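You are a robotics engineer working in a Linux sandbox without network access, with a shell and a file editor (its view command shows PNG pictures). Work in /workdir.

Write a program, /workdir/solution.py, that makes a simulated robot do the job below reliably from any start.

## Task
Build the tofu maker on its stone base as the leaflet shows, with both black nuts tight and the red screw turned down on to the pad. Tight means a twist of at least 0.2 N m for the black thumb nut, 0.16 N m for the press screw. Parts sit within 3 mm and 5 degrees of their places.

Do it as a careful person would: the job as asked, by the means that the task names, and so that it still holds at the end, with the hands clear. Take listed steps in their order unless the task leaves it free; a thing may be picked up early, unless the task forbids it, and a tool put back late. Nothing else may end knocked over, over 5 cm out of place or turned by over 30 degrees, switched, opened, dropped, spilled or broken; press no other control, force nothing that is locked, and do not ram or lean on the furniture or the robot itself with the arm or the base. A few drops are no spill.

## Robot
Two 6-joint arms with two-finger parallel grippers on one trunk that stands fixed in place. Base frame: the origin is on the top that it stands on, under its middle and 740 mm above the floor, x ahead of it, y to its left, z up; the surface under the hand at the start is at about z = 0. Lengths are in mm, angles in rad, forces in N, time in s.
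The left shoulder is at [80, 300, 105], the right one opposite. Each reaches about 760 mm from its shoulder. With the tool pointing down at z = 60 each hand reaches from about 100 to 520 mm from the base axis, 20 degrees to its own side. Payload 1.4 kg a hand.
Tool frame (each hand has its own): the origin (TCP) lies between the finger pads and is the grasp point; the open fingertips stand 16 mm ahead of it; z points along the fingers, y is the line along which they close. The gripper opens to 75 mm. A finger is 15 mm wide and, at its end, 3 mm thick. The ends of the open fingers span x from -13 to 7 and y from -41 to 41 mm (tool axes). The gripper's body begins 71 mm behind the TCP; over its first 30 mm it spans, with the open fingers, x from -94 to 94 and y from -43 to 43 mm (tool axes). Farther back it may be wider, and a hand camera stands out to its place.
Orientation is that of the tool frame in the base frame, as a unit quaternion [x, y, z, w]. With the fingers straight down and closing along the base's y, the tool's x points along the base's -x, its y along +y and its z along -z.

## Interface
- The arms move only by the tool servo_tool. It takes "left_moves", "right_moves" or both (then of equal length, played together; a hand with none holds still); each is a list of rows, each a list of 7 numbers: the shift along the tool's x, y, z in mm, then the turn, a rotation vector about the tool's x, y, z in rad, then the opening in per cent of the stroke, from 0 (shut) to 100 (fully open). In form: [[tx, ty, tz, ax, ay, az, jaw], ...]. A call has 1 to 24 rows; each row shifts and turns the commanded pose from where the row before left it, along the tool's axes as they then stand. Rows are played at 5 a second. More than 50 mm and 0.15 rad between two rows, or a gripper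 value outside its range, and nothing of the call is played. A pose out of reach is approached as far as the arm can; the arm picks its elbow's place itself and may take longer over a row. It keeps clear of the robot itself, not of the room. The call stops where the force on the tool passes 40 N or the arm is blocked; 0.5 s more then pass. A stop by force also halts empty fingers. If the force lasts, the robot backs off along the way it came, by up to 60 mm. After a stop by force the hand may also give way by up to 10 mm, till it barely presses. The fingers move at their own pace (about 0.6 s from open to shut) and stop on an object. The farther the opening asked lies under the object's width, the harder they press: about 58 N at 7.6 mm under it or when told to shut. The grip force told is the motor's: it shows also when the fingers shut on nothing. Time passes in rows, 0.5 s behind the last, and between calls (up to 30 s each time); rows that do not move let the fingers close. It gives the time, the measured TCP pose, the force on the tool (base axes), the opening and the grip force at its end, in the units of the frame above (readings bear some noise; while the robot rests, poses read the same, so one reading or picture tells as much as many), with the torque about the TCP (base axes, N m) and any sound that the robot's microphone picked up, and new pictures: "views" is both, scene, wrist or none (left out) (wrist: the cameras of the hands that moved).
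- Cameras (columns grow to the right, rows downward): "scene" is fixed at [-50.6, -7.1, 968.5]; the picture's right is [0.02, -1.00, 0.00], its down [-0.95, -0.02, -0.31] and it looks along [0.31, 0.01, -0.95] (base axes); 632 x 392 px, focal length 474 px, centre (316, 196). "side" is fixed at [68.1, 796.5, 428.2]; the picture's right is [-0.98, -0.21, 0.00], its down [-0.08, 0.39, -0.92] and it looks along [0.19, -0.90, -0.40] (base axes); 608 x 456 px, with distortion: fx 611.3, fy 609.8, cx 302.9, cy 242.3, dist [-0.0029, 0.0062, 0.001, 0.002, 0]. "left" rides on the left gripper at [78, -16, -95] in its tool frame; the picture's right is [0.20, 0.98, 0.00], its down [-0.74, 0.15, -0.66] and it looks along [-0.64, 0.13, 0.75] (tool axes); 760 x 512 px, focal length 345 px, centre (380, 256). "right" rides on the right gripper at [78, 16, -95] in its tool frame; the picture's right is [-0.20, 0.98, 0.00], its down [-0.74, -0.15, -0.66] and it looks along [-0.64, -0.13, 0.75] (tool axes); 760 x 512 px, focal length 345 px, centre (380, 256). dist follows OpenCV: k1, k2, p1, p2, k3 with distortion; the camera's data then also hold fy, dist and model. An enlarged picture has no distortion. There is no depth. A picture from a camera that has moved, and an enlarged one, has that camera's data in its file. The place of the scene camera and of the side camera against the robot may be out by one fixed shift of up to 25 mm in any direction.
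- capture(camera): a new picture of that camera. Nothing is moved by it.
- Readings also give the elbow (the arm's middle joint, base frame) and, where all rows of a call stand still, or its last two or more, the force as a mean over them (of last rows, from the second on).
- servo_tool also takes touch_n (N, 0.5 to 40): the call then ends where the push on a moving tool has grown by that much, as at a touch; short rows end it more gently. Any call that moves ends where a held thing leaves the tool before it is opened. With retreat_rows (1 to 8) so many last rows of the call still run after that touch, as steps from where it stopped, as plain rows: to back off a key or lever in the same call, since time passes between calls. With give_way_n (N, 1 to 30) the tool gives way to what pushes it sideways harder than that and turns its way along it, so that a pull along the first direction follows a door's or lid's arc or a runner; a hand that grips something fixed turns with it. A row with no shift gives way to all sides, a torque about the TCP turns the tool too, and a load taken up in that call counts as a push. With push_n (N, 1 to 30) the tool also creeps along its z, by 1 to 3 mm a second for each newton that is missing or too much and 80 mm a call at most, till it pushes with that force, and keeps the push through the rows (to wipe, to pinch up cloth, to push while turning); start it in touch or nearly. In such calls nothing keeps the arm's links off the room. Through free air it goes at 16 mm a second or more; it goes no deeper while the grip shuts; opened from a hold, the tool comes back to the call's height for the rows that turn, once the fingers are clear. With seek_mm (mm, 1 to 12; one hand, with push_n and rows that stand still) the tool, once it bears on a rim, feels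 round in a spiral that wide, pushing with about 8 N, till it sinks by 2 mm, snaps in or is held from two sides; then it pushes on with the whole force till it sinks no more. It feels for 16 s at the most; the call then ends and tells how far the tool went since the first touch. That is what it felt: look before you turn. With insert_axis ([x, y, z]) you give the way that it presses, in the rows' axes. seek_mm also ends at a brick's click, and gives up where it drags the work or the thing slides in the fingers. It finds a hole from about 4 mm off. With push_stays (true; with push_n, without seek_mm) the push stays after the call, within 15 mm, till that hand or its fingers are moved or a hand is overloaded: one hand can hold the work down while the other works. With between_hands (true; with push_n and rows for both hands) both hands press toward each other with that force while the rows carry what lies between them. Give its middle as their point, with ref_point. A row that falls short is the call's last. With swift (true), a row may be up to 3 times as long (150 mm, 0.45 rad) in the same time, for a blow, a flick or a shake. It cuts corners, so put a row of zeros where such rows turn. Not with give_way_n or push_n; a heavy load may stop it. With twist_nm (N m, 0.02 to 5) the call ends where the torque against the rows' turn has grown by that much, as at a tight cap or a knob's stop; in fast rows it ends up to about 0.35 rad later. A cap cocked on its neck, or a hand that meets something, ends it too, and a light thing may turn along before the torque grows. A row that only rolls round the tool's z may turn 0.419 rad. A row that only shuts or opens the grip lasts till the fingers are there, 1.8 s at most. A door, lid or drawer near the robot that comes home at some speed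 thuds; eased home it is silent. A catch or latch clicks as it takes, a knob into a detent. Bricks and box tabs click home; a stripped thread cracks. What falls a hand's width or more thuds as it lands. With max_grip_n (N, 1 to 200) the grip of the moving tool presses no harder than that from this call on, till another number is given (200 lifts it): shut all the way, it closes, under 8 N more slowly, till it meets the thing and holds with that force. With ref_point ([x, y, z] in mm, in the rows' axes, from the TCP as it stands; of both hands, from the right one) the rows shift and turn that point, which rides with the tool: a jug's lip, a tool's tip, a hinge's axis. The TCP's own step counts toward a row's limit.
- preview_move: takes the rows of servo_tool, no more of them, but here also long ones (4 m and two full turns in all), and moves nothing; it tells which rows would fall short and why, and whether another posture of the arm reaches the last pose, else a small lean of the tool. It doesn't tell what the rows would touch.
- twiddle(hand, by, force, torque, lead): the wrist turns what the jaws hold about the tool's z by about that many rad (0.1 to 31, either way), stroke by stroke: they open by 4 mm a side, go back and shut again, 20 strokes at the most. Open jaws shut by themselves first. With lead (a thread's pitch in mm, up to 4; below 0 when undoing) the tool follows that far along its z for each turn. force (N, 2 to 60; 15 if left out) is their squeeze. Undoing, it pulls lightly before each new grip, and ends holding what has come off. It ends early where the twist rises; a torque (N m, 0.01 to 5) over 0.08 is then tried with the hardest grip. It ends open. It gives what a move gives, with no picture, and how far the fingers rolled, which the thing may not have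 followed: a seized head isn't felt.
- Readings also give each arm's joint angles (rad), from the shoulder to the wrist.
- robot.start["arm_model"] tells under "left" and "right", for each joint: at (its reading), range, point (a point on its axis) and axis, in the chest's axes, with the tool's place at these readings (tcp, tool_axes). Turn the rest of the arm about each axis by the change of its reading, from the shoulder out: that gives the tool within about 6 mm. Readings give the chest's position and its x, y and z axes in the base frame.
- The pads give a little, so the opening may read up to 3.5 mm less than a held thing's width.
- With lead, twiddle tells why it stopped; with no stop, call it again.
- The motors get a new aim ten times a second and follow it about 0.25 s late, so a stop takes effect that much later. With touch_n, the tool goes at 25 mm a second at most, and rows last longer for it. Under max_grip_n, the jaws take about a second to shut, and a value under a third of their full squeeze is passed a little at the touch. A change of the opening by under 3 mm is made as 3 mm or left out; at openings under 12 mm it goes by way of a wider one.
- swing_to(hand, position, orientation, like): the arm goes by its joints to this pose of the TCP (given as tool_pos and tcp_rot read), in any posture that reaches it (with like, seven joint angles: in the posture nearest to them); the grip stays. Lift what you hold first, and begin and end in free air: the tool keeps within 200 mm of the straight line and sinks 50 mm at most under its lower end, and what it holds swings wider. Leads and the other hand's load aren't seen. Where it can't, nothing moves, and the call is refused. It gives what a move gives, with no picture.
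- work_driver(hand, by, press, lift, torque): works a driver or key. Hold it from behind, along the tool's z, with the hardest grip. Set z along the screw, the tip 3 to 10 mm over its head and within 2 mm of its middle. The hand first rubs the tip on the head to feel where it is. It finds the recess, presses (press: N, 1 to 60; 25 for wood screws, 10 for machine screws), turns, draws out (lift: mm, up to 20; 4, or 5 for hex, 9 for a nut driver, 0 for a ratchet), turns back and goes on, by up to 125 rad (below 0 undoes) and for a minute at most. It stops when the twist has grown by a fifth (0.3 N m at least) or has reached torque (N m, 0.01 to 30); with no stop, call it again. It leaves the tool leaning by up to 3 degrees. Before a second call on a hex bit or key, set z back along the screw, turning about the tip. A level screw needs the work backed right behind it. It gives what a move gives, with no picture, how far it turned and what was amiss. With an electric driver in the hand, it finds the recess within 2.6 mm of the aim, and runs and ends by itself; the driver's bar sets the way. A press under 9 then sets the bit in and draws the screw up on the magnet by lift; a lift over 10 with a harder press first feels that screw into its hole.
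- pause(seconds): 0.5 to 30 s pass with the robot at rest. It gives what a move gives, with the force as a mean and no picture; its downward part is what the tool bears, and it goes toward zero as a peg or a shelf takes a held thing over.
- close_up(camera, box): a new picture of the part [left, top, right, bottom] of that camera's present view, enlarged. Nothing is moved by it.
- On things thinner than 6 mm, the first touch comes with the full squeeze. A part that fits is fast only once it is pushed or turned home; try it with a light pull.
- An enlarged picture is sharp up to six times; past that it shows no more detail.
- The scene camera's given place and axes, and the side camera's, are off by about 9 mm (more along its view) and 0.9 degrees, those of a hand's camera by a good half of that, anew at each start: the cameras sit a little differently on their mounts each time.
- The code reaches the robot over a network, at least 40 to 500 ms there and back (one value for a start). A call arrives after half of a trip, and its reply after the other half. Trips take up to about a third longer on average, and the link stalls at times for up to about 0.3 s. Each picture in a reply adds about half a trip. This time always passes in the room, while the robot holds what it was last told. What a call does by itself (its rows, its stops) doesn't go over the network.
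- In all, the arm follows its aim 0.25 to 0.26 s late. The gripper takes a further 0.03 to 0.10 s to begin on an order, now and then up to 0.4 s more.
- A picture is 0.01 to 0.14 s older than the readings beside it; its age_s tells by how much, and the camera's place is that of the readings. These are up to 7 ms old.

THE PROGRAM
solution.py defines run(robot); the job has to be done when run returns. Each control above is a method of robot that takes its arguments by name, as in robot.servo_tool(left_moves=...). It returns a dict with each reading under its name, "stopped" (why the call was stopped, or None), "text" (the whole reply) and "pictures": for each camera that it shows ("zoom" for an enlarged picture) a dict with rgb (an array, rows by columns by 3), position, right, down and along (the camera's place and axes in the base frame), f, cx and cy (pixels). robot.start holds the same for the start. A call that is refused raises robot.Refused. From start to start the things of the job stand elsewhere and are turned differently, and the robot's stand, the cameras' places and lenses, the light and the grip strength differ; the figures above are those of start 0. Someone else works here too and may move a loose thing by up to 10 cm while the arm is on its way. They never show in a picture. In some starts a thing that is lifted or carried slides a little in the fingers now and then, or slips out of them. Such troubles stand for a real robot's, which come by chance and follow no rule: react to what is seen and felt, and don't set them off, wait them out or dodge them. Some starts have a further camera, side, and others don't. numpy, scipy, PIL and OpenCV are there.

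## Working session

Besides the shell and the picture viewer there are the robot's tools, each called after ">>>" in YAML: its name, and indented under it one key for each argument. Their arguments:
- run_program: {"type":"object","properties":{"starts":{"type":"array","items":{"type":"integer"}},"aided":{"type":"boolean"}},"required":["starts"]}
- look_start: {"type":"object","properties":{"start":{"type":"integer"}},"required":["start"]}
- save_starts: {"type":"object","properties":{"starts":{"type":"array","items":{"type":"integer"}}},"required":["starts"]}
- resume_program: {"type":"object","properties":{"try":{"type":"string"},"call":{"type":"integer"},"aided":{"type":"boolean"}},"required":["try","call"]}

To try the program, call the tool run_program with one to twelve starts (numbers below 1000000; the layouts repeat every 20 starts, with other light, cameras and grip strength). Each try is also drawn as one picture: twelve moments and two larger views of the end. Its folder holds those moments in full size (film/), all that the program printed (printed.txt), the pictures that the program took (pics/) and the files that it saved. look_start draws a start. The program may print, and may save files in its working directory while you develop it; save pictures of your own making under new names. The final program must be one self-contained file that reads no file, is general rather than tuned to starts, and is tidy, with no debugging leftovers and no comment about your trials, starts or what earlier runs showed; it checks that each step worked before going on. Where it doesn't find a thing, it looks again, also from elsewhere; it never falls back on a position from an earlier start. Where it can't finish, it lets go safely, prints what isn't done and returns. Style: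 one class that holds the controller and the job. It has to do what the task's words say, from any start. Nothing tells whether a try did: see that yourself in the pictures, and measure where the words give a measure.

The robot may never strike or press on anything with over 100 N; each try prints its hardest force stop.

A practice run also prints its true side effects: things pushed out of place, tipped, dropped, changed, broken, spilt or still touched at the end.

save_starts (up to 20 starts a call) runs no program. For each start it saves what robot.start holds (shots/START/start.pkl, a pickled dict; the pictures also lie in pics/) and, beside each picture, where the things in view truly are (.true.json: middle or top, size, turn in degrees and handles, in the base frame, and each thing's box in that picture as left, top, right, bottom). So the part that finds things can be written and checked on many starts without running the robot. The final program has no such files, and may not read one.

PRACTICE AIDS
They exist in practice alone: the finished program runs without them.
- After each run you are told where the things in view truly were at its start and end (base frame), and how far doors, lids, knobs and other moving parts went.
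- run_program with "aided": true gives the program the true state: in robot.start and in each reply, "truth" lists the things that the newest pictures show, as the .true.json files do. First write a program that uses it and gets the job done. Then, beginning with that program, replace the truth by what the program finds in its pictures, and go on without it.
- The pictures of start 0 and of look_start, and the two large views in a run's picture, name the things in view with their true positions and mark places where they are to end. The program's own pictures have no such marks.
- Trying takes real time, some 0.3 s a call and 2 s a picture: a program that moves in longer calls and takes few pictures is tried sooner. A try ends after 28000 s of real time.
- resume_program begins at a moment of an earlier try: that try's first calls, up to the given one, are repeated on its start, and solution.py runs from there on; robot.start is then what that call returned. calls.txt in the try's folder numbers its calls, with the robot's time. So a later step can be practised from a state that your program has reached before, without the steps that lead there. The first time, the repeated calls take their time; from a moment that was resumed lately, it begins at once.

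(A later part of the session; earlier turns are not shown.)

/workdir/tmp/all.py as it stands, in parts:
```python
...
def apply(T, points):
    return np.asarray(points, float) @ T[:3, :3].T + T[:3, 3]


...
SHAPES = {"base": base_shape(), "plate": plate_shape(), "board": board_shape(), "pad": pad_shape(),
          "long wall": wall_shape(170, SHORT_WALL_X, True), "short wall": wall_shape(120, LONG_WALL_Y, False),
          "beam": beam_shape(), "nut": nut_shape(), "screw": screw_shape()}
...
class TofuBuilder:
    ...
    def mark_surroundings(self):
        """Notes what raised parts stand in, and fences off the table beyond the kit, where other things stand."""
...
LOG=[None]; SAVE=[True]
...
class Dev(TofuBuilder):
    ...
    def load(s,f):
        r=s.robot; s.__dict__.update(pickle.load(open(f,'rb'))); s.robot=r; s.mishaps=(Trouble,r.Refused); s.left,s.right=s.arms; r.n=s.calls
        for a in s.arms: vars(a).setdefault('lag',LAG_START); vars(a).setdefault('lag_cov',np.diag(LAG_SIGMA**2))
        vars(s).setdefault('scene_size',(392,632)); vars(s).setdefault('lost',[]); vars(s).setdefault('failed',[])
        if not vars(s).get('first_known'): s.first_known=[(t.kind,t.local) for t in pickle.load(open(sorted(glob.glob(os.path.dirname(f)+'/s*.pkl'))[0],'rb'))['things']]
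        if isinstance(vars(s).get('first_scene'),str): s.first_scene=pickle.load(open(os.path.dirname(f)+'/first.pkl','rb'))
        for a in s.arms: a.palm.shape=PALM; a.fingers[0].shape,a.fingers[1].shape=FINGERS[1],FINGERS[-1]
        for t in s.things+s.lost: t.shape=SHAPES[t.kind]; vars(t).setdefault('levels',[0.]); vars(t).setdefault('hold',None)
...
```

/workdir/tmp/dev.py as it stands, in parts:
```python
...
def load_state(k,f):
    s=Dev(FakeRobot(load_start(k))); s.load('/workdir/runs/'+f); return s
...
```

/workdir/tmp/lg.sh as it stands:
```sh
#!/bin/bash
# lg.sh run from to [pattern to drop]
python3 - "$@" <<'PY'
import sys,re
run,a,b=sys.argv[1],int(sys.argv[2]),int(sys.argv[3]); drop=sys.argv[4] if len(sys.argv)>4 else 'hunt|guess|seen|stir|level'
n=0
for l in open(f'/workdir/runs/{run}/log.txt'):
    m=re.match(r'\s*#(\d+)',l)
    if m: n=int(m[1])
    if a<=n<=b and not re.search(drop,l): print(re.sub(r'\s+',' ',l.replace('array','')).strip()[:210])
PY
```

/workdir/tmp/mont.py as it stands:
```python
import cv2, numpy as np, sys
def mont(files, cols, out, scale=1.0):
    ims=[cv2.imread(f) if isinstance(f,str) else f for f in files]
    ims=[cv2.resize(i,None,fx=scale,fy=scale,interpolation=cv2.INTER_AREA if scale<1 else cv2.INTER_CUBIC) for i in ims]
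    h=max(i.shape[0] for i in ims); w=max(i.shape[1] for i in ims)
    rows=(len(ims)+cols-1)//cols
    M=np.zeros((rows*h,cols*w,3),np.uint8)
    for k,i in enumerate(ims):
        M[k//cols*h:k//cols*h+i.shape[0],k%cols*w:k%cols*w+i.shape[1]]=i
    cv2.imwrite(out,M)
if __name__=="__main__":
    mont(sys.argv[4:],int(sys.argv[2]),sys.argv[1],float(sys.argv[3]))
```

```bash
cd /workdir/tmp; export OMP_NUM_THREADS=1; cat dev.py; python3 prev2.py 2>&1 | tail -40
```

```text
import pickle,sys,glob,json,time,os
_src=''.join(open(_f).read() for _f in sorted(glob.glob('/workdir/src/*.py'))+['/workdir/tmp/devjob.py'] if 'z_run' not in _f)
open('/workdir/tmp/all.py','w').write(_src); exec(compile(_src,'/workdir/tmp/all.py','exec'))
from mont import mont
def load_start(k):
    s=pickle.load(open(f'/workdir/shots/{k}/start.pkl','rb'))
    tr={}
    for f in sorted(glob.glob(f'/workdir/shots/{k}/pics/*.true.json')):
        for t in json.load(open(f))['things']: tr[(t['name'],*t['centre'])]=t
    s['truth']=list(tr.values()); return s
class FakeRobot:
    Refused=Exception
    def __init__(s,st): s.start=st
def load_state(k,f):
    s=Dev(FakeRobot(load_start(k))); s.load('/workdir/runs/'+f); return s
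class Refused(Exception): pass
class Diverged(BaseException): pass
def read_rec(run):
    out=[]; f=open(f'/workdir/runs/{run}/rec.pkl','rb'); files={}
    for p in sorted(glob.glob(f'/workdir/runs/{run}/pics/*.png'),key=lambda p:int(os.path.basename(p).split('_')[0])): files.setdefault(os.path.basename(p)[:-4].split('_')[1],[]).append(p)
    while True:
        try: e=pickle.load(f)
        except EOFError: return out
        if isinstance(e[2],dict):
            for c,p in e[2]['pictures'].items(): p['file']=files[c].pop(0)
        out.append(e)
def with_rgb(r): return dict(r,pictures={c:dict(p,rgb=cv2.imread(p['file'])[...,::-1].copy()) for c,p in r['pictures'].items()})
class Replay:
    """Gives the recorded replies whatever is asked; raises Diverged when the calls differ by more than tol."""
    Refused=Refused
    def __init__(s,run,at=0,until=10**9,tol=5.0): s.rec=read_rec(run); s.start=with_rgb(s.rec[0][2]); s.i=at; s.until=until; s.tol=tol
    def __getattr__(s,k):
        def g(**kw):
            s.i+=1
            if s.i>=len(s.rec) or s.i>s.until: raise Diverged('end')
            m,a,r=s.rec[s.i]
            if m!=k or set(a)!=set(kw): raise Diverged(f'call {s.i}: {m} {list(a)} vs {k} {list(kw)}')
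            for key in a:
                if key.endswith('moves') and np.abs(np.sum(a[key],0)-np.sum(kw[key],0))[:3].max()>s.tol: raise Diverged(f'call {s.i} rows differ')
            if isinstance(r,str): raise Refused(r)
            return with_rgb(r)
        return g
def replay(run,state=None,until=10**9,tol=5.0,out=sys.stdout):
    SAVE[0]=False; LOG[0]=out
    s=Dev(Replay(run,state or 0,until,tol))
    try:
        if state: s.load(f'/workdir/runs/{run}/s{state:04d}.pkl'); s.carry_on()
        else: s.build()
    except Diverged as e: print('DIVERGED',e)
    return s
('fing', 'foot') [46.9 51.8 57.4 62.7] [44.5 52.5 58.8 64. ]
('fing', 'upper') [33.3 37.8 40.9 45.5] [30.3 36.6 41.4 46. ]
('fing', 'mast') [ 1.1 20.1 54.5 86.4] [  2.8 114.1 190.3 246. ]
('palm', 'foot') [63.2 66.2 79.2 86.8] [56.6 76.6 85.2 95.2]
('palm', 'upper') [44.7 51.8 62.4 69.1] [43.8 59.9 67.8 76.9]
('palm', 'mast') [ 7.4 35.8 63.7 94.1] [  6.6 132.2 204.9 261.1]
('lens', 'foot') [45.  53.5 58.5 64.4] [36.9 53.5 63.5 92.8]
('lens', 'upper') [25.2 31.  33.1 40.2] [24.  30.1 38.  70.6]
('lens', 'mast') [ 9.7 33.1 71.4 97.9] [ 24.5 164.3 233.2 274.9]
('wrist', 'foot') [128.9 143.  151.1 159.9] [137.1 150.  163.7 175.1]
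('wrist', 'upper') [112.7 126.3 134.6 143. ] [119.8 133.6 146.1 155.9]
('wrist', 'mast') [ 57.   81.6 106.8 139.6] [ 57.9 171.  269.3 314.5]
uncovered 159 false 0 [ 46.9  33.3   1.1  63.2  44.7   7.4  45.   25.2   9.7 128.9 112.7  57. ]
uncovered 140 false 3 [ 46.9  33.3   1.1  63.2  44.7   7.4  45.   30.5   9.7 128.9 112.7  57. ]
uncovered 120 false 7 [ 46.9  37.5   1.1  63.2  44.7   7.4  45.   30.5   9.7 128.9 112.7  57. ]
uncovered 101 false 14 [ 46.9  37.5   1.1  63.2  44.7   7.4  56.2  30.5   9.7 128.9 112.7  57. ]
uncovered 68 false 31 [ 46.9  42.1   1.1  63.2  44.7   7.4  56.2  30.5   9.7 128.9 112.7  57. ]
uncovered 60 false 36 [ 46.9  42.7   1.1  63.2  44.7   7.4  56.2  30.5   9.7 128.9 112.7  57. ]
uncovered 49 false 46 [ 46.9  42.7   1.1  63.2  44.7   7.4  58.6  30.5   9.7 128.9 112.7  57. ]
uncovered 46 false 47 [ 46.9  42.7   1.1  63.2  44.7   7.4  58.6  31.3   9.7 128.9 112.7  57. ]
uncovered 34 false 62 [ 46.9  45.3   1.1  63.2  44.7   7.4  58.6  31.3   9.7 128.9 112.7  57. ]
uncovered 31 false 65 [ 46.9  45.3   1.1  63.2  60.9   7.4  58.6  31.3   9.7 128.9 112.7  57. ]
uncovered 21 false 86 [ 46.9  45.3   1.1  63.2  60.9   7.4  63.9  31.3   9.7 128.9 112.7  57. ]
uncovered 19 false 88 [ 46.9  45.3   1.1  63.2  60.9   7.4  63.9  31.3  26.4 128.9 112.7  57. ]
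uncovered 18 false 89 [ 46.9  45.3   1.1  63.2  60.9   7.4  63.9  31.3  26.4 128.9 132.   57. ]
uncovered 14 false 105 [ 46.9  45.3   1.1  63.2  60.9   7.4  63.9  31.3  26.4 128.9 132.  103.7]
uncovered 11 false 117 [ 46.9  46.3   1.1  63.2  60.9   7.4  63.9  31.3  26.4 128.9 132.  103.7]
uncovered 8 false 141 [ 46.9  46.3   1.1  63.2  60.9   7.4  63.9  37.   26.4 128.9 132.  103.7]
uncovered 5 false 178 [ 46.9  46.3  89.7  63.2  60.9   7.4  63.9  37.   26.4 128.9 132.  103.7]
uncovered 4 false 189 [ 64.1  46.3  89.7  63.2  60.9   7.4  63.9  37.   26.4 128.9 132.  103.7]
uncovered 2 false 216 [ 64.1  46.3 109.8  63.2  60.9   7.4  63.9  37.   26.4 128.9 132.  103.7]
uncovered 0 false 260 [ 64.1  46.3 109.8  63.2  60.9   7.4  63.9  37.   26.4 128.9 153.7 103.7]
```

```bash
cd /workdir; grep -n "TROUBLE\|DROP\|INSTALL\|FOUND\|MOVE" runs/042_start202/log.txt | cut -c1-200 | head -70
```

```text
96:INSTALL plate call 11 t 28.4 cpu 12
97:MOVE plate right 60 0.0 [ 0.  0. 20.] (array([210., -60.,   0.]), array([0., 0., 1.]))
111:DROP plate [242.5 -85.2 108.1]
112:TROUBLE 20 .
215:FOUND plate [243.8 -79.8   0.1] z axis [0.0, 0.0, 1.0] 0.82 (2 -1 0)
216:INSTALL plate call 36 t 103.0 cpu 32
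217:MOVE plate left 60 0.0 [ 0.  0. 20.] None
253:INSTALL long wall call 56 t 153.7 cpu 37
254:MOVE long wall right 12 0.0 [ 0.  0. 53.] (array([210.,   0.,   0.]), array([0., 0., 1.]))
302:MOVE long wall left 12 0.0 [ 0.  0. 53.] None
356:INSTALL long wall call 116 t 292.5 cpu 59
357:MOVE long wall right 12 0.0 [20.  0. 53.] (array([210., -40.,   0.]), array([0., 0., 1.]))
392:MOVE long wall left 12 0.0 [-20.   0.  53.] None
429:INSTALL short wall call 158 t 394.0 cpu 73
430:MOVE short wall right 12 0.0 [ 0.  0. 58.] (array([210.,   0.,   0.]), array([0., 0., 1.]))
465:MOVE short wall left 12 0.0 [-10.   0.  58.] None
479:DROP short wall [342.5 195.  179.6]
480:TROUBLE 188 .
612:FOUND short wall [352.6 192.7  59.2] z axis [0.05, -0.0, 1.0] 0.76 (1 -0 0 tilt3)
613:INSTALL short wall call 206 t 516.7 cpu 96
614:MOVE short wall left 12 0.0 [-10.   0.  58.] None
664:TROUBLE 239 the short wall does not go in
805:FOUND long wall [387.2 122.9  48.2] z axis [0.94, 0.08, -0.34] 0.89 (1 0 1 tilt111)
806:INSTALL long wall call 286 t 681.5 cpu 119
808:MOVE long wall right 17.5 35.0 [ 76.2 -12.3  40.7] (array([ 197.2, -133.1,    6. ]), array([-0.6,  0.8,  0. ]))
992:TROUBLE 415 the long wall slipped out of the right hand
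1104:FOUND long wall [ 217.  -121.7   51.2] z axis [-0.53, 0.85, -0.0] 0.71 (1 -0 1 tilt90)
1197:FOUND short wall [ 149.6 -148.3   51.6] z axis [0.52, -0.85, 0.0] 0.77 (1 -1 -0 tilt90)
1198:INSTALL long wall call 451 t 1105.2 cpu 219
1200:MOVE long wall right 60.0 35.0 [ -7.  -14.4  30. ] (array([ 404.5, -142.3,    6. ]), array([-1. , -0.3,  0. ]))
1219:TROUBLE 462 the right arm was stopped: stopped in row 11 (right hand): the force on the tool passed its limit at 40 N (the readings are from after the stop); the commanded pose is now the measure
1590:INSTALL long wall call 614 t 1444.3 cpu 260
1592:MOVE long wall right 60.0 35.0 [ -6.  -14.8  30. ] (array([ 301.5, -144.4,    6. ]), array([0.5, 0.9, 0. ]))
1931:TROUBLE 753 the long wall does not go in
2242:TROUBLE 882 the long wall does not go in
2542:FOUND short wall [ 285.7 -103.6   49.4] z axis [0.85, 0.53, -0.0] 0.84 (2 0 0 tilt90)
2543:INSTALL long wall call 977 t 2389.7 cpu 531
2545:MOVE long wall right 60.0 35.0 [ 31.  -14.4  30. ] (array([ 362.2, -202.6,    6. ]), array([ 0.8, -0.7,  0. ]))
2577:TROUBLE 989 the right arm was stopped: stopped in row 11 (right hand): the force on the tool passed its limit at 43 N (the readings are from after the stop); the commanded pose is now the measure
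3118:INSTALL long wall call 1219 t 2897.5 cpu 594
3120:MOVE long wall right 60.0 35.0 [ -4.9 -15.2  30. ] (array([ 205.6, -124.3,    6. ]), array([-0.5,  0.8,  0. ]))
3764:TROUBLE 1485 the long wall does not go in
4087:TROUBLE 1617 the long wall does not go in
```

```bash
cd /workdir; grep -h "TROUBLE" runs/042_start8/log.txt | cut -c1-330 | head -20; echo; grep -h -B3 "TROUBLE 462\|TROUBLE 989" runs/042_start202/log.txt | cut -c1-250; tmp/lg.sh 042_start202 451 464
```

```text
TROUBLE 24 .
TROUBLE 50 the plate slipped out of the left hand
TROUBLE 114 .
TROUBLE 154 the right arm was stopped: out of reach
TROUBLE 157 the right arm was stopped: out of reach
TROUBLE 160 the right arm was stopped: out of reach
TROUBLE 163 the right arm was stopped: out of reach
TROUBLE 166 the right arm was stopped: out of reach
TROUBLE 169 the right arm was stopped: out of reach

  #461 t=1141.3 cpu0.5 seen B58(2 0 -0) Bm5! Bd78(0 0 -0) L70(1 -0 -0) Sc44(1 1 -0) Pd80(1 0 -0) P74(2 -1 0)
#461 right at [ 378.7 -148.8  103.2] miss [ -0.1  -6.3 -60.7  -3.6   4.2   0.7] F [-4.7 -3.4 33.1]
  #462 TEXT ['stops so far: 1, the hardest at 40 N', 'stopped in row 11 (right hand): the force on the tool passed its limit at 40 N (the readings are from after the stop); the commanded pose is now the measured one']
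TROUBLE 462 the right arm was stopped: stopped in row 11 (right hand): the force on the tool passed its limit at 40 N (the readings are from after the stop); the commanded pose is now the measured one
--
  #988 t=2450.4 cpu0.2 seen B34! S66(2 0 0)
#988 right at [ 367.4 -251.8  100.2] miss [ -5.1   2.5 -60.8  -2.1   5.2  -1.1] F [ 5.4 -2.3 35.2]
  #989 TEXT ['stops so far: 2, the hardest at 43 N', 'stopped in row 11 (right hand): the force on the tool passed its limit at 43 N (the readings are from after the stop); the commanded pose is now the measured one']
TROUBLE 989 the right arm was stopped: stopped in row 11 (right hand): the force on the tool passed its limit at 43 N (the readings are from after the stop); the commanded pose is now the measured one
#451 right at [205.4 -95.5 118. ] miss [ 0.5 -0.3 1.4 -0.1 -0. 0. ] F [1.1 1.2 0.6]
LEAD 3 [ 149.6 -148.3 51.6] [ 0.5 -0.9 0. ] 0.77 234 0.45
FOUND short wall [ 149.6 -148.3 51.6] z axis [0.52, -0.85, 0.0] 0.77 (1 -1 -0 tilt90)
INSTALL long wall call 451 t 1105.2 cpu 219
turn plan 1 [24.2, 25.2, 31.8, 24.4, 25.7, 27.5]
MOVE long wall right 60.0 35.0 [ -7. -14.4 30. ] (([ 404.5, -142.3, 6. ]), ([-1. , -0.3, 0. ]))
PICK right long wall [ 217. -121.9 50.6]
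#452 right at [204.1 -95.8 142.6] miss [ 0.7 0.8 0.5 0. -0.1 -0.5] F [-1.1 -3.3 -2.9]
#453 right at [206.2 -93.8 143.9] miss [-0.2 0.5 -0.8 0.1 0.1 0.2] F [-2.6 -1.9 -1.3]
#454 right at [206.2 -92.9 115.2] miss [ 1.1 0.4 1.3 0. -0.2 -0.2] F [1.2 3.4 2.3]
#455 right at [205.4 -94.2 91.8] miss [-0.5 0. -0.2 -0.1 0.1 0.1] F [-0.4 -0.5 2. ]
#456 right at [202.4 -95.7 66.3] miss [ 0.6 -0.2 -0.7 -0.1 -0.2 0.2] F [-0.2 -0.5 1.2]
#458 held long wall 0.75 op 58.8 grip 52.6 [-0. 0. -0.1 -0. 0.1 -0.2] (1 -1 0 tilt90)
#458 right at [203. -94.7 98.4] miss [-1. -0. 2.2 -0. 0.1 -0.1] F [ 0.1 0.2 -2.7]
#459 right at [204.3 -94.6 173.5] miss [-1.2 -0.8 0.3 0. -0. 0.1] F [-1.9 -0.1 -3.4]
#460 right at [ 379. -155.9 173.6] miss [-2.3 -0.4 0.1 0.1 0.3 0.1] F [-4.6 0.3 -3.1]
#461 held long wall 0.75 op 58.9 grip 52.9 [-1. 0. -0.2 -0.1 4.8 0.4] (1 -1 -9 tilt96) SLID
#461 right at [ 378.7 -148.8 103.2] miss [ -0.1 -6.3 -60.7 -3.6 4.2 0.7] F [-4.7 -3.4 33.1]
#462 TEXT ['stops so far: 1, the hardest at 40 N', 'stopped in row 11 (right hand): the force on the tool passed its limit at 40 N (the readings are from after the stop); the commanded pose is now the measured 
TROUBLE 462 the right arm was stopped: stopped in row 11 (right hand): the force on the tool passed its limit at 40 N (the readings are from after the stop); the commanded pose is now the measured one
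#463 TEXT ['stops so far: 1, the hardest at 40 N']
#463 right at [ 379.5 -151.4 151.6] miss [ 0.9 1.3 11.4 0.5 -1. -0.4] F [-3.8 -0.7 -3.4]
#464 TEXT ['stops so far: 1, the hardest at 40 N']
#464 right at [203.7 -94.6 158.5] miss [-2.3 -1.8 4.4 -0.5 -0.4 -0.3] F [2.9 2.2 0.7]
```

```bash
cd /workdir; cat runs/036_start*/printed.txt | cut -c1-300
```

```text
The tofu maker is built.
the left arm was stopped: out of reach; trying again
The tofu maker is built.
The tofu maker is built.
The tofu maker is built.
the plate is not seen where it was; trying again
The tofu maker is built.
The tofu maker is built.
the plate is not seen where it was; trying again
the right arm was stopped: out of reach; trying again
the right arm was stopped: out of reach; trying again
The tofu maker is built.
The tofu maker is built.
```

View /workdir/runs/042_start202/o0461.jpg

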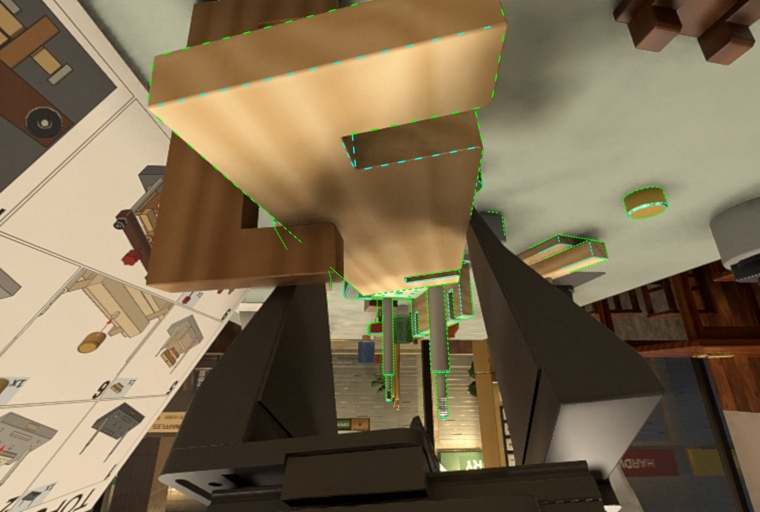

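View /workdir/start0/pics/000_scene.png

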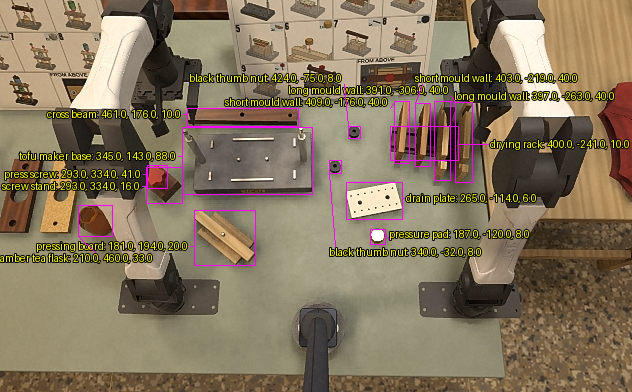

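```bash
cd /workdir; ls runs/042_start202 | grep -v '^o\|^h' | head -40; ls runs/042_start202/pics | head; cd tmp; cat > t11.py <<'E'
from dev import *
SAVE[0]=False; LOG[0]=open('/dev/null','w')
f=sorted(glob.glob('/workdir/runs/042_start202/s0451.pkl'))[0]
s=load_state(0,f[14:]); s.mark_surroundings()
for k,p in s.first_known: print(k,p[:3,3],apply(p,SHAPES[k].skin).max(0))
print([sk.min(0) for sk in s.fences[0].shape.skins])
E
OMP_NUM_THREADS=1 python3 t11.py; python3 - <<'E'
import json,glob
for k in range(0,20):
    fs=glob.glob(f'/workdir/shots/*/pics/000_scene.true.json')
    break
names={}
for f in fs:
    k=int(f.split('/')[3])
    for t in json.load(open(f))['things']: names.setdefault(t['name'],[]).append(k)
print({n:len(v) for n,v in names.items()})
E
```

```text
calls.txt
film
film.png
first.pkl
log.txt
pics
printed.txt
rec.pkl
s0011.pkl
s0020.pkl
s0056.pkl
s0116.pkl
s0158.pkl
s0188.pkl
s0239.pkl
s0415.pkl
s0462.pkl
s0753.pkl
s0882.pkl
s0989.pkl
solution.py
000_left.json
000_left.png
000_right.json
000_right.png
000_scene.json
000_scene.png
000_side.json
000_side.png
006_zoom.json
006_zoom.png
{'tofu maker base': 40, 'drain plate': 40, 'long mould wall': 80, 'short mould wall': 80, 'pressing board': 40, 'pressure pad': 40, 'cross beam': 40, 'black thumb nut': 80, 'press screw': 40, 'screw stand': 40, 'drying rack': 40, 'green leaf glass': 33, 'amber tea flask': 30, 'tofu maker leaflet': 10}Traceback (most recent call last):
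  File "/workdir/tmp/t11.py", line 3, in <module>
    f=sorted(glob.glob('/workdir/runs/042_start202/s0451.pkl'))[0]
      ~~~~~~~~~~~~~~~~~~~~~~~~~~~~~~~~~~~~~~~~~~~~~~~~~~~~~~~~~^^^
IndexError: list index out of range
```

```bash
cd /workdir/tmp; sed -i 's/s0451/s0462/' t11.py; OMP_NUM_THREADS=1 python3 t11.py; python3 - <<'E'
import json,glob
for f in sorted(glob.glob(f'/workdir/shots/*/pics/000_*.true.json')):
    k=int(f.split('/')[3])
    for t in json.load(open(f))['things']:
        if 'leaflet' in t['name']: print(k,f[-20:],t)
E
```

```text
base [337.1 133.7  -0. ] [417.5 266.  176.1]
beam [449.9 128.8   0. ] [465.4 251.9  20. ]
board [162.9 127.7  -0. ] [205.7 201.9  40. ]
plate [249.2 -87.    0. ] [281.5 -31.8  12. ]
long wall [ 233.2 -312.3    4.6] [ 318.2 -294.9   65.2]
long wall [ 237.7 -268.2    9.9] [ 322.8 -250.6   69.9]
short wall [ 249.8 -180.8   10. ] [ 310.1 -166.7   70. ]
short wall [ 243.9 -224.5    9.9] [ 304.2 -210.2   70. ]
screw [357.6 335.1   6.3] [378.7 356.5  76.4]
pad [148. -16.  -0.] [162.  -2.  16.]
nut [427.  -69.3  -0. ] [439.8 -56.6  16. ]
nut [314.  -48.8  -0. ] [326.8 -36.   16. ]
[array([ 487.4, -400. ,    0. ]), array([120. , 396.5,   0. ])]
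10 s/000_left.true.json {'name': 'tofu maker leaflet', 'centre': [600.0, -58.0, 133.0], 'size': [420.0, 193.0, 265.0], 'yaw': -86.0, 'tilt': 0, 'foot_top_z': [0.0, 265.0], 'box': [0, 212, 171, 512]}
10 /000_right.true.json {'name': 'tofu maker leaflet', 'centre': [600.0, -58.0, 133.0], 'size': [420.0, 193.0, 265.0], 'yaw': -86.0, 'tilt': 0, 'foot_top_z': [0.0, 265.0], 'box': [432, 215, 760, 512]}
10 /000_scene.true.json {'name': 'tofu maker leaflet', 'centre': [600.0, -58.0, 133.0], 'size': [420.0, 193.0, 265.0], 'yaw': -86.0, 'tilt': 0, 'foot_top_z': [0.0, 265.0], 'box': [355, 0, 630, 200]}
10 s/000_side.true.json {'name': 'tofu maker leaflet', 'centre': [600.0, -58.0, 133.0], 'size': [420.0, 193.0, 265.0], 'yaw': -86.0, 'tilt': 0, 'foot_top_z': [0.0, 265.0], 'box': [420, 88, 630, 407]}
1019 s/000_left.true.json {'name': 'tofu maker leaflet', 'centre': [477.0, -15.0, 133.0], 'size': [420.0, 193.0, 265.0], 'yaw': 178.0, 'tilt': 0, 'foot_top_z': [0.0, 265.0], 'box': [0, 134, 102, 467]}
1019 /000_right.true.json {'name': 'tofu maker leaflet', 'centre': [477.0, -15.0, 133.0], 'size': [420.0, 193.0, 265.0], 'yaw': 178.0, 'tilt': 0, 'foot_top_z': [0.0, 265.0], 'box': [623, 0, 760, 402]}
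1019 /000_scene.true.json {'name': 'tofu maker leaflet', 'centre': [477.0, -15.0, 133.0], 'size': [420.0, 193.0, 265.0], 'yaw': 178.0, 'tilt': 0, 'foot_top_z': [0.0, 265.0], 'box': [15, 222, 283, 392]}
1019 s/000_side.true.json {'name': 'tofu maker leaflet', 'centre': [477.0, -15.0, 133.0], 'size': [420.0, 193.0, 265.0], 'yaw': 178.0, 'tilt': 0, 'foot_top_z': [0.0, 265.0], 'box': [69, 152, 249, 330]}
107 s/000_left.true.json {'name': 'tofu maker leaflet', 'centre': [595.0, -125.0, 133.0], 'size': [420.0, 193.0, 265.0], 'yaw': -89.0, 'tilt': 0, 'foot_top_z': [0.0, 265.0], 'box': [0, 193, 131, 366]}
107 /000_right.true.json {'name': 'tofu maker leaflet', 'centre': [595.0, -125.0, 133.0], 'size': [420.0, 193.0, 265.0], 'yaw': -89.0, 'tilt': 0, 'foot_top_z': [0.0, 265.0], 'box': [356, 203, 760, 512]}
107 /000_scene.true.json {'name': 'tofu maker leaflet', 'centre': [595.0, -125.0, 133.0], 'size': [420.0, 193.0, 265.0], 'yaw': -89.0, 'tilt': 0, 'foot_top_z': [0.0, 265.0], 'box': [284, 0, 504, 123]}
107 s/000_side.true.json {'name': 'tofu maker leaflet', 'centre': [595.0, -125.0, 133.0], 'size': [420.0, 193.0, 265.0], 'yaw': -89.0, 'tilt': 0, 'foot_top_z': [0.0, 265.0], 'box': [236, 317, 443, 486]}
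119 s/000_left.true.json {'name': 'tofu maker leaflet', 'centre': [477.0, -15.0, 133.0], 'size': [420.0, 193.0, 265.0], 'yaw': 178.0, 'tilt': 0, 'foot_top_z': [0.0, 265.0], 'box': [0, 140, 101, 468]}
119 /000_right.true.json {'name': 'tofu maker leaflet', 'centre': [477.0, -15.0, 133.0], 'size': [420.0, 193.0, 265.0], 'yaw': 178.0, 'tilt': 0, 'foot_top_z': [0.0, 265.0], 'box': [635, 0, 760, 389]}
119 /000_scene.true.json {'name': 'tofu maker leaflet', 'centre': [477.0, -15.0, 133.0], 'size': [420.0, 193.0, 265.0], 'yaw': 178.0, 'tilt': 0, 'foot_top_z': [0.0, 265.0], 'box': [24, 240, 302, 392]}
119 s/000_side.true.json {'name': 'tofu maker leaflet', 'centre': [477.0, -15.0, 133.0], 'size': [420.0, 193.0, 265.0], 'yaw': 178.0, 'tilt': 0, 'foot_top_z': [0.0, 265.0], 'box': [43, 125, 232, 321]}
19 s/000_left.true.json {'name': 'tofu maker leaflet', 'centre': [477.0, -15.0, 133.0], 'size': [420.0, 193.0, 265.0], 'yaw': 178.0, 'tilt': 0, 'foot_top_z': [0.0, 265.0], 'box': [0, 168, 93, 462]}
19 /000_right.true.json {'name': 'tofu maker leaflet', 'centre': [477.0, -15.0, 133.0], 'size': [420.0, 193.0, 265.0], 'yaw': 178.0, 'tilt': 0, 'foot_top_z': [0.0, 265.0], 'box': [632, 0, 760, 378]}
19 /000_scene.true.json {'name': 'tofu maker leaflet', 'centre': [477.0, -15.0, 133.0], 'size': [420.0, 193.0, 265.0], 'yaw': 178.0, 'tilt': 0, 'foot_top_z': [0.0, 265.0], 'box': [132, 250, 330, 392]}
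19 s/000_side.true.json {'name': 'tofu maker leaflet', 'centre': [477.0, -15.0, 133.0], 'size': [420.0, 193.0, 265.0], 'yaw': 178.0, 'tilt': 0, 'foot_top_z': [0.0, 265.0], 'box': [32, 101, 240, 301]}
39 s/000_left.true.json {'name': 'tofu maker leaflet', 'centre': [477.0, -15.0, 133.0], 'size': [420.0, 193.0, 265.0], 'yaw': 178.0, 'tilt': 0, 'foot_top_z': [0.0, 265.0], 'box': [0, 92, 127, 475]}
39 /000_right.true.json {'name': 'tofu maker leaflet', 'centre': [477.0, -15.0, 133.0], 'size': [420.0, 193.0, 265.0], 'yaw': 178.0, 'tilt': 0, 'foot_top_z': [0.0, 265.0], 'box': [635, 0, 760, 388]}
39 /000_scene.true.json {'name': 'tofu maker leaflet', 'centre': [477.0, -15.0, 133.0], 'size': [420.0, 193.0, 265.0], 'yaw': 178.0, 'tilt': 0, 'foot_top_z': [0.0, 265.0], 'box': [196, 0, 375, 112]}
39 s/000_side.true.json {'name': 'tofu maker leaflet', 'centre': [477.0, -15.0, 133.0], 'size': [420.0, 193.0, 265.0], 'yaw': 178.0, 'tilt': 0, 'foot_top_z': [0.0, 265.0], 'box': [-22, 124, 204, 368]}
59 s/000_left.true.json {'name': 'tofu maker leaflet', 'centre': [477.0, -15.0, 133.0], 'size': [420.0, 193.0, 265.0], 'yaw': 178.0, 'tilt': 0, 'foot_top_z': [0.0, 265.0], 'box': [0, 162, 97, 471]}
59 /000_right.true.json {'name': 'tofu maker leaflet', 'centre': [477.0, -15.0, 133.0], 'size': [420.0, 193.0, 265.0], 'yaw': 178.0, 'tilt': 0, 'foot_top_z': [0.0, 265.0], 'box': [627, 0, 760, 400]}
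59 /000_scene.true.json {'name': 'tofu maker leaflet', 'centre': [477.0, -15.0, 133.0], 'size': [420.0, 193.0, 265.0], 'yaw': 178.0, 'tilt': 0, 'foot_top_z': [0.0, 265.0], 'box': [150, 0, 359, 126]}
59 s/000_side.true.json {'name': 'tofu maker leaflet', 'centre': [477.0, -15.0, 133.0], 'size': [420.0, 193.0, 265.0], 'yaw': 178.0, 'tilt': 0, 'foot_top_z': [0.0, 265.0], 'box': [-22, 81, 178, 367]}
7 s/000_left.true.json {'name': 'tofu maker leaflet', 'centre': [595.0, -125.0, 133.0], 'size': [420.0, 193.0, 265.0], 'yaw': -89.0, 'tilt': 0, 'foot_top_z': [0.0, 265.0], 'box': [0, 182, 127, 364]}
7 /000_right.true.json {'name': 'tofu maker leaflet', 'centre': [595.0, -125.0, 133.0], 'size': [420.0, 193.0, 265.0], 'yaw': -89.0, 'tilt': 0, 'foot_top_z': [0.0, 265.0], 'box': [365, 216, 760, 512]}
7 /000_scene.true.json {'name': 'tofu maker leaflet', 'centre': [595.0, -125.0, 133.0], 'size': [420.0, 193.0, 265.0], 'yaw': -89.0, 'tilt': 0, 'foot_top_z': [0.0, 265.0], 'box': [286, 0, 506, 109]}
7 s/000_side.true.json {'name': 'tofu maker leaflet', 'centre': [595.0, -125.0, 133.0], 'size': [420.0, 193.0, 265.0], 'yaw': -89.0, 'tilt': 0, 'foot_top_z': [0.0, 265.0], 'box': [426, 147, 631, 425]}
79 s/000_left.true.json {'name': 'tofu maker leaflet', 'centre': [477.0, -15.0, 133.0], 'size': [420.0, 193.0, 265.0], 'yaw': 178.0, 'tilt': 0, 'foot_top_z': [0.0, 265.0], 'box': [0, 136, 95, 469]}
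79 /000_right.true.json {'name': 'tofu maker leaflet', 'centre': [477.0, -15.0, 133.0], 'size': [420.0, 193.0, 265.0], 'yaw': 178.0, 'tilt': 0, 'foot_top_z': [0.0, 265.0], 'box': [638, 0, 760, 391]}
79 /000_scene.true.json {'name': 'tofu maker leaflet', 'centre': [477.0, -15.0, 133.0], 'size': [420.0, 193.0, 265.0], 'yaw': 178.0, 'tilt': 0, 'foot_top_z': [0.0, 265.0], 'box': [26, 204, 271, 392]}
79 s/000_side.true.json {'name': 'tofu maker leaflet', 'centre': [477.0, -15.0, 133.0], 'size': [420.0, 193.0, 265.0], 'yaw': 178.0, 'tilt': 0, 'foot_top_z': [0.0, 265.0], 'box': [-22, 81, 171, 367]}
99 s/000_left.true.json {'name': 'tofu maker leaflet', 'centre': [477.0, -15.0, 133.0], 'size': [420.0, 193.0, 265.0], 'yaw': 178.0, 'tilt': 0, 'foot_top_z': [0.0, 265.0], 'box': [0, 154, 92, 462]}
99 /000_right.true.json {'name': 'tofu maker leaflet', 'centre': [477.0, -15.0, 133.0], 'size': [420.0, 193.0, 265.0], 'yaw': 178.0, 'tilt': 0, 'foot_top_z': [0.0, 265.0], 'box': [613, 0, 760, 409]}
99 /000_scene.true.json {'name': 'tofu maker leaflet', 'centre': [477.0, -15.0, 133.0], 'size': [420.0, 193.0, 265.0], 'yaw': 178.0, 'tilt': 0, 'foot_top_z': [0.0, 265.0], 'box': [124, 233, 313, 392]}
99 s/000_side.true.json {'name': 'tofu maker leaflet', 'centre': [477.0, -15.0, 133.0], 'size': [420.0, 193.0, 265.0], 'yaw': 178.0, 'tilt': 0, 'foot_top_z': [0.0, 265.0], 'box': [-23, 136, 228, 371]}
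```

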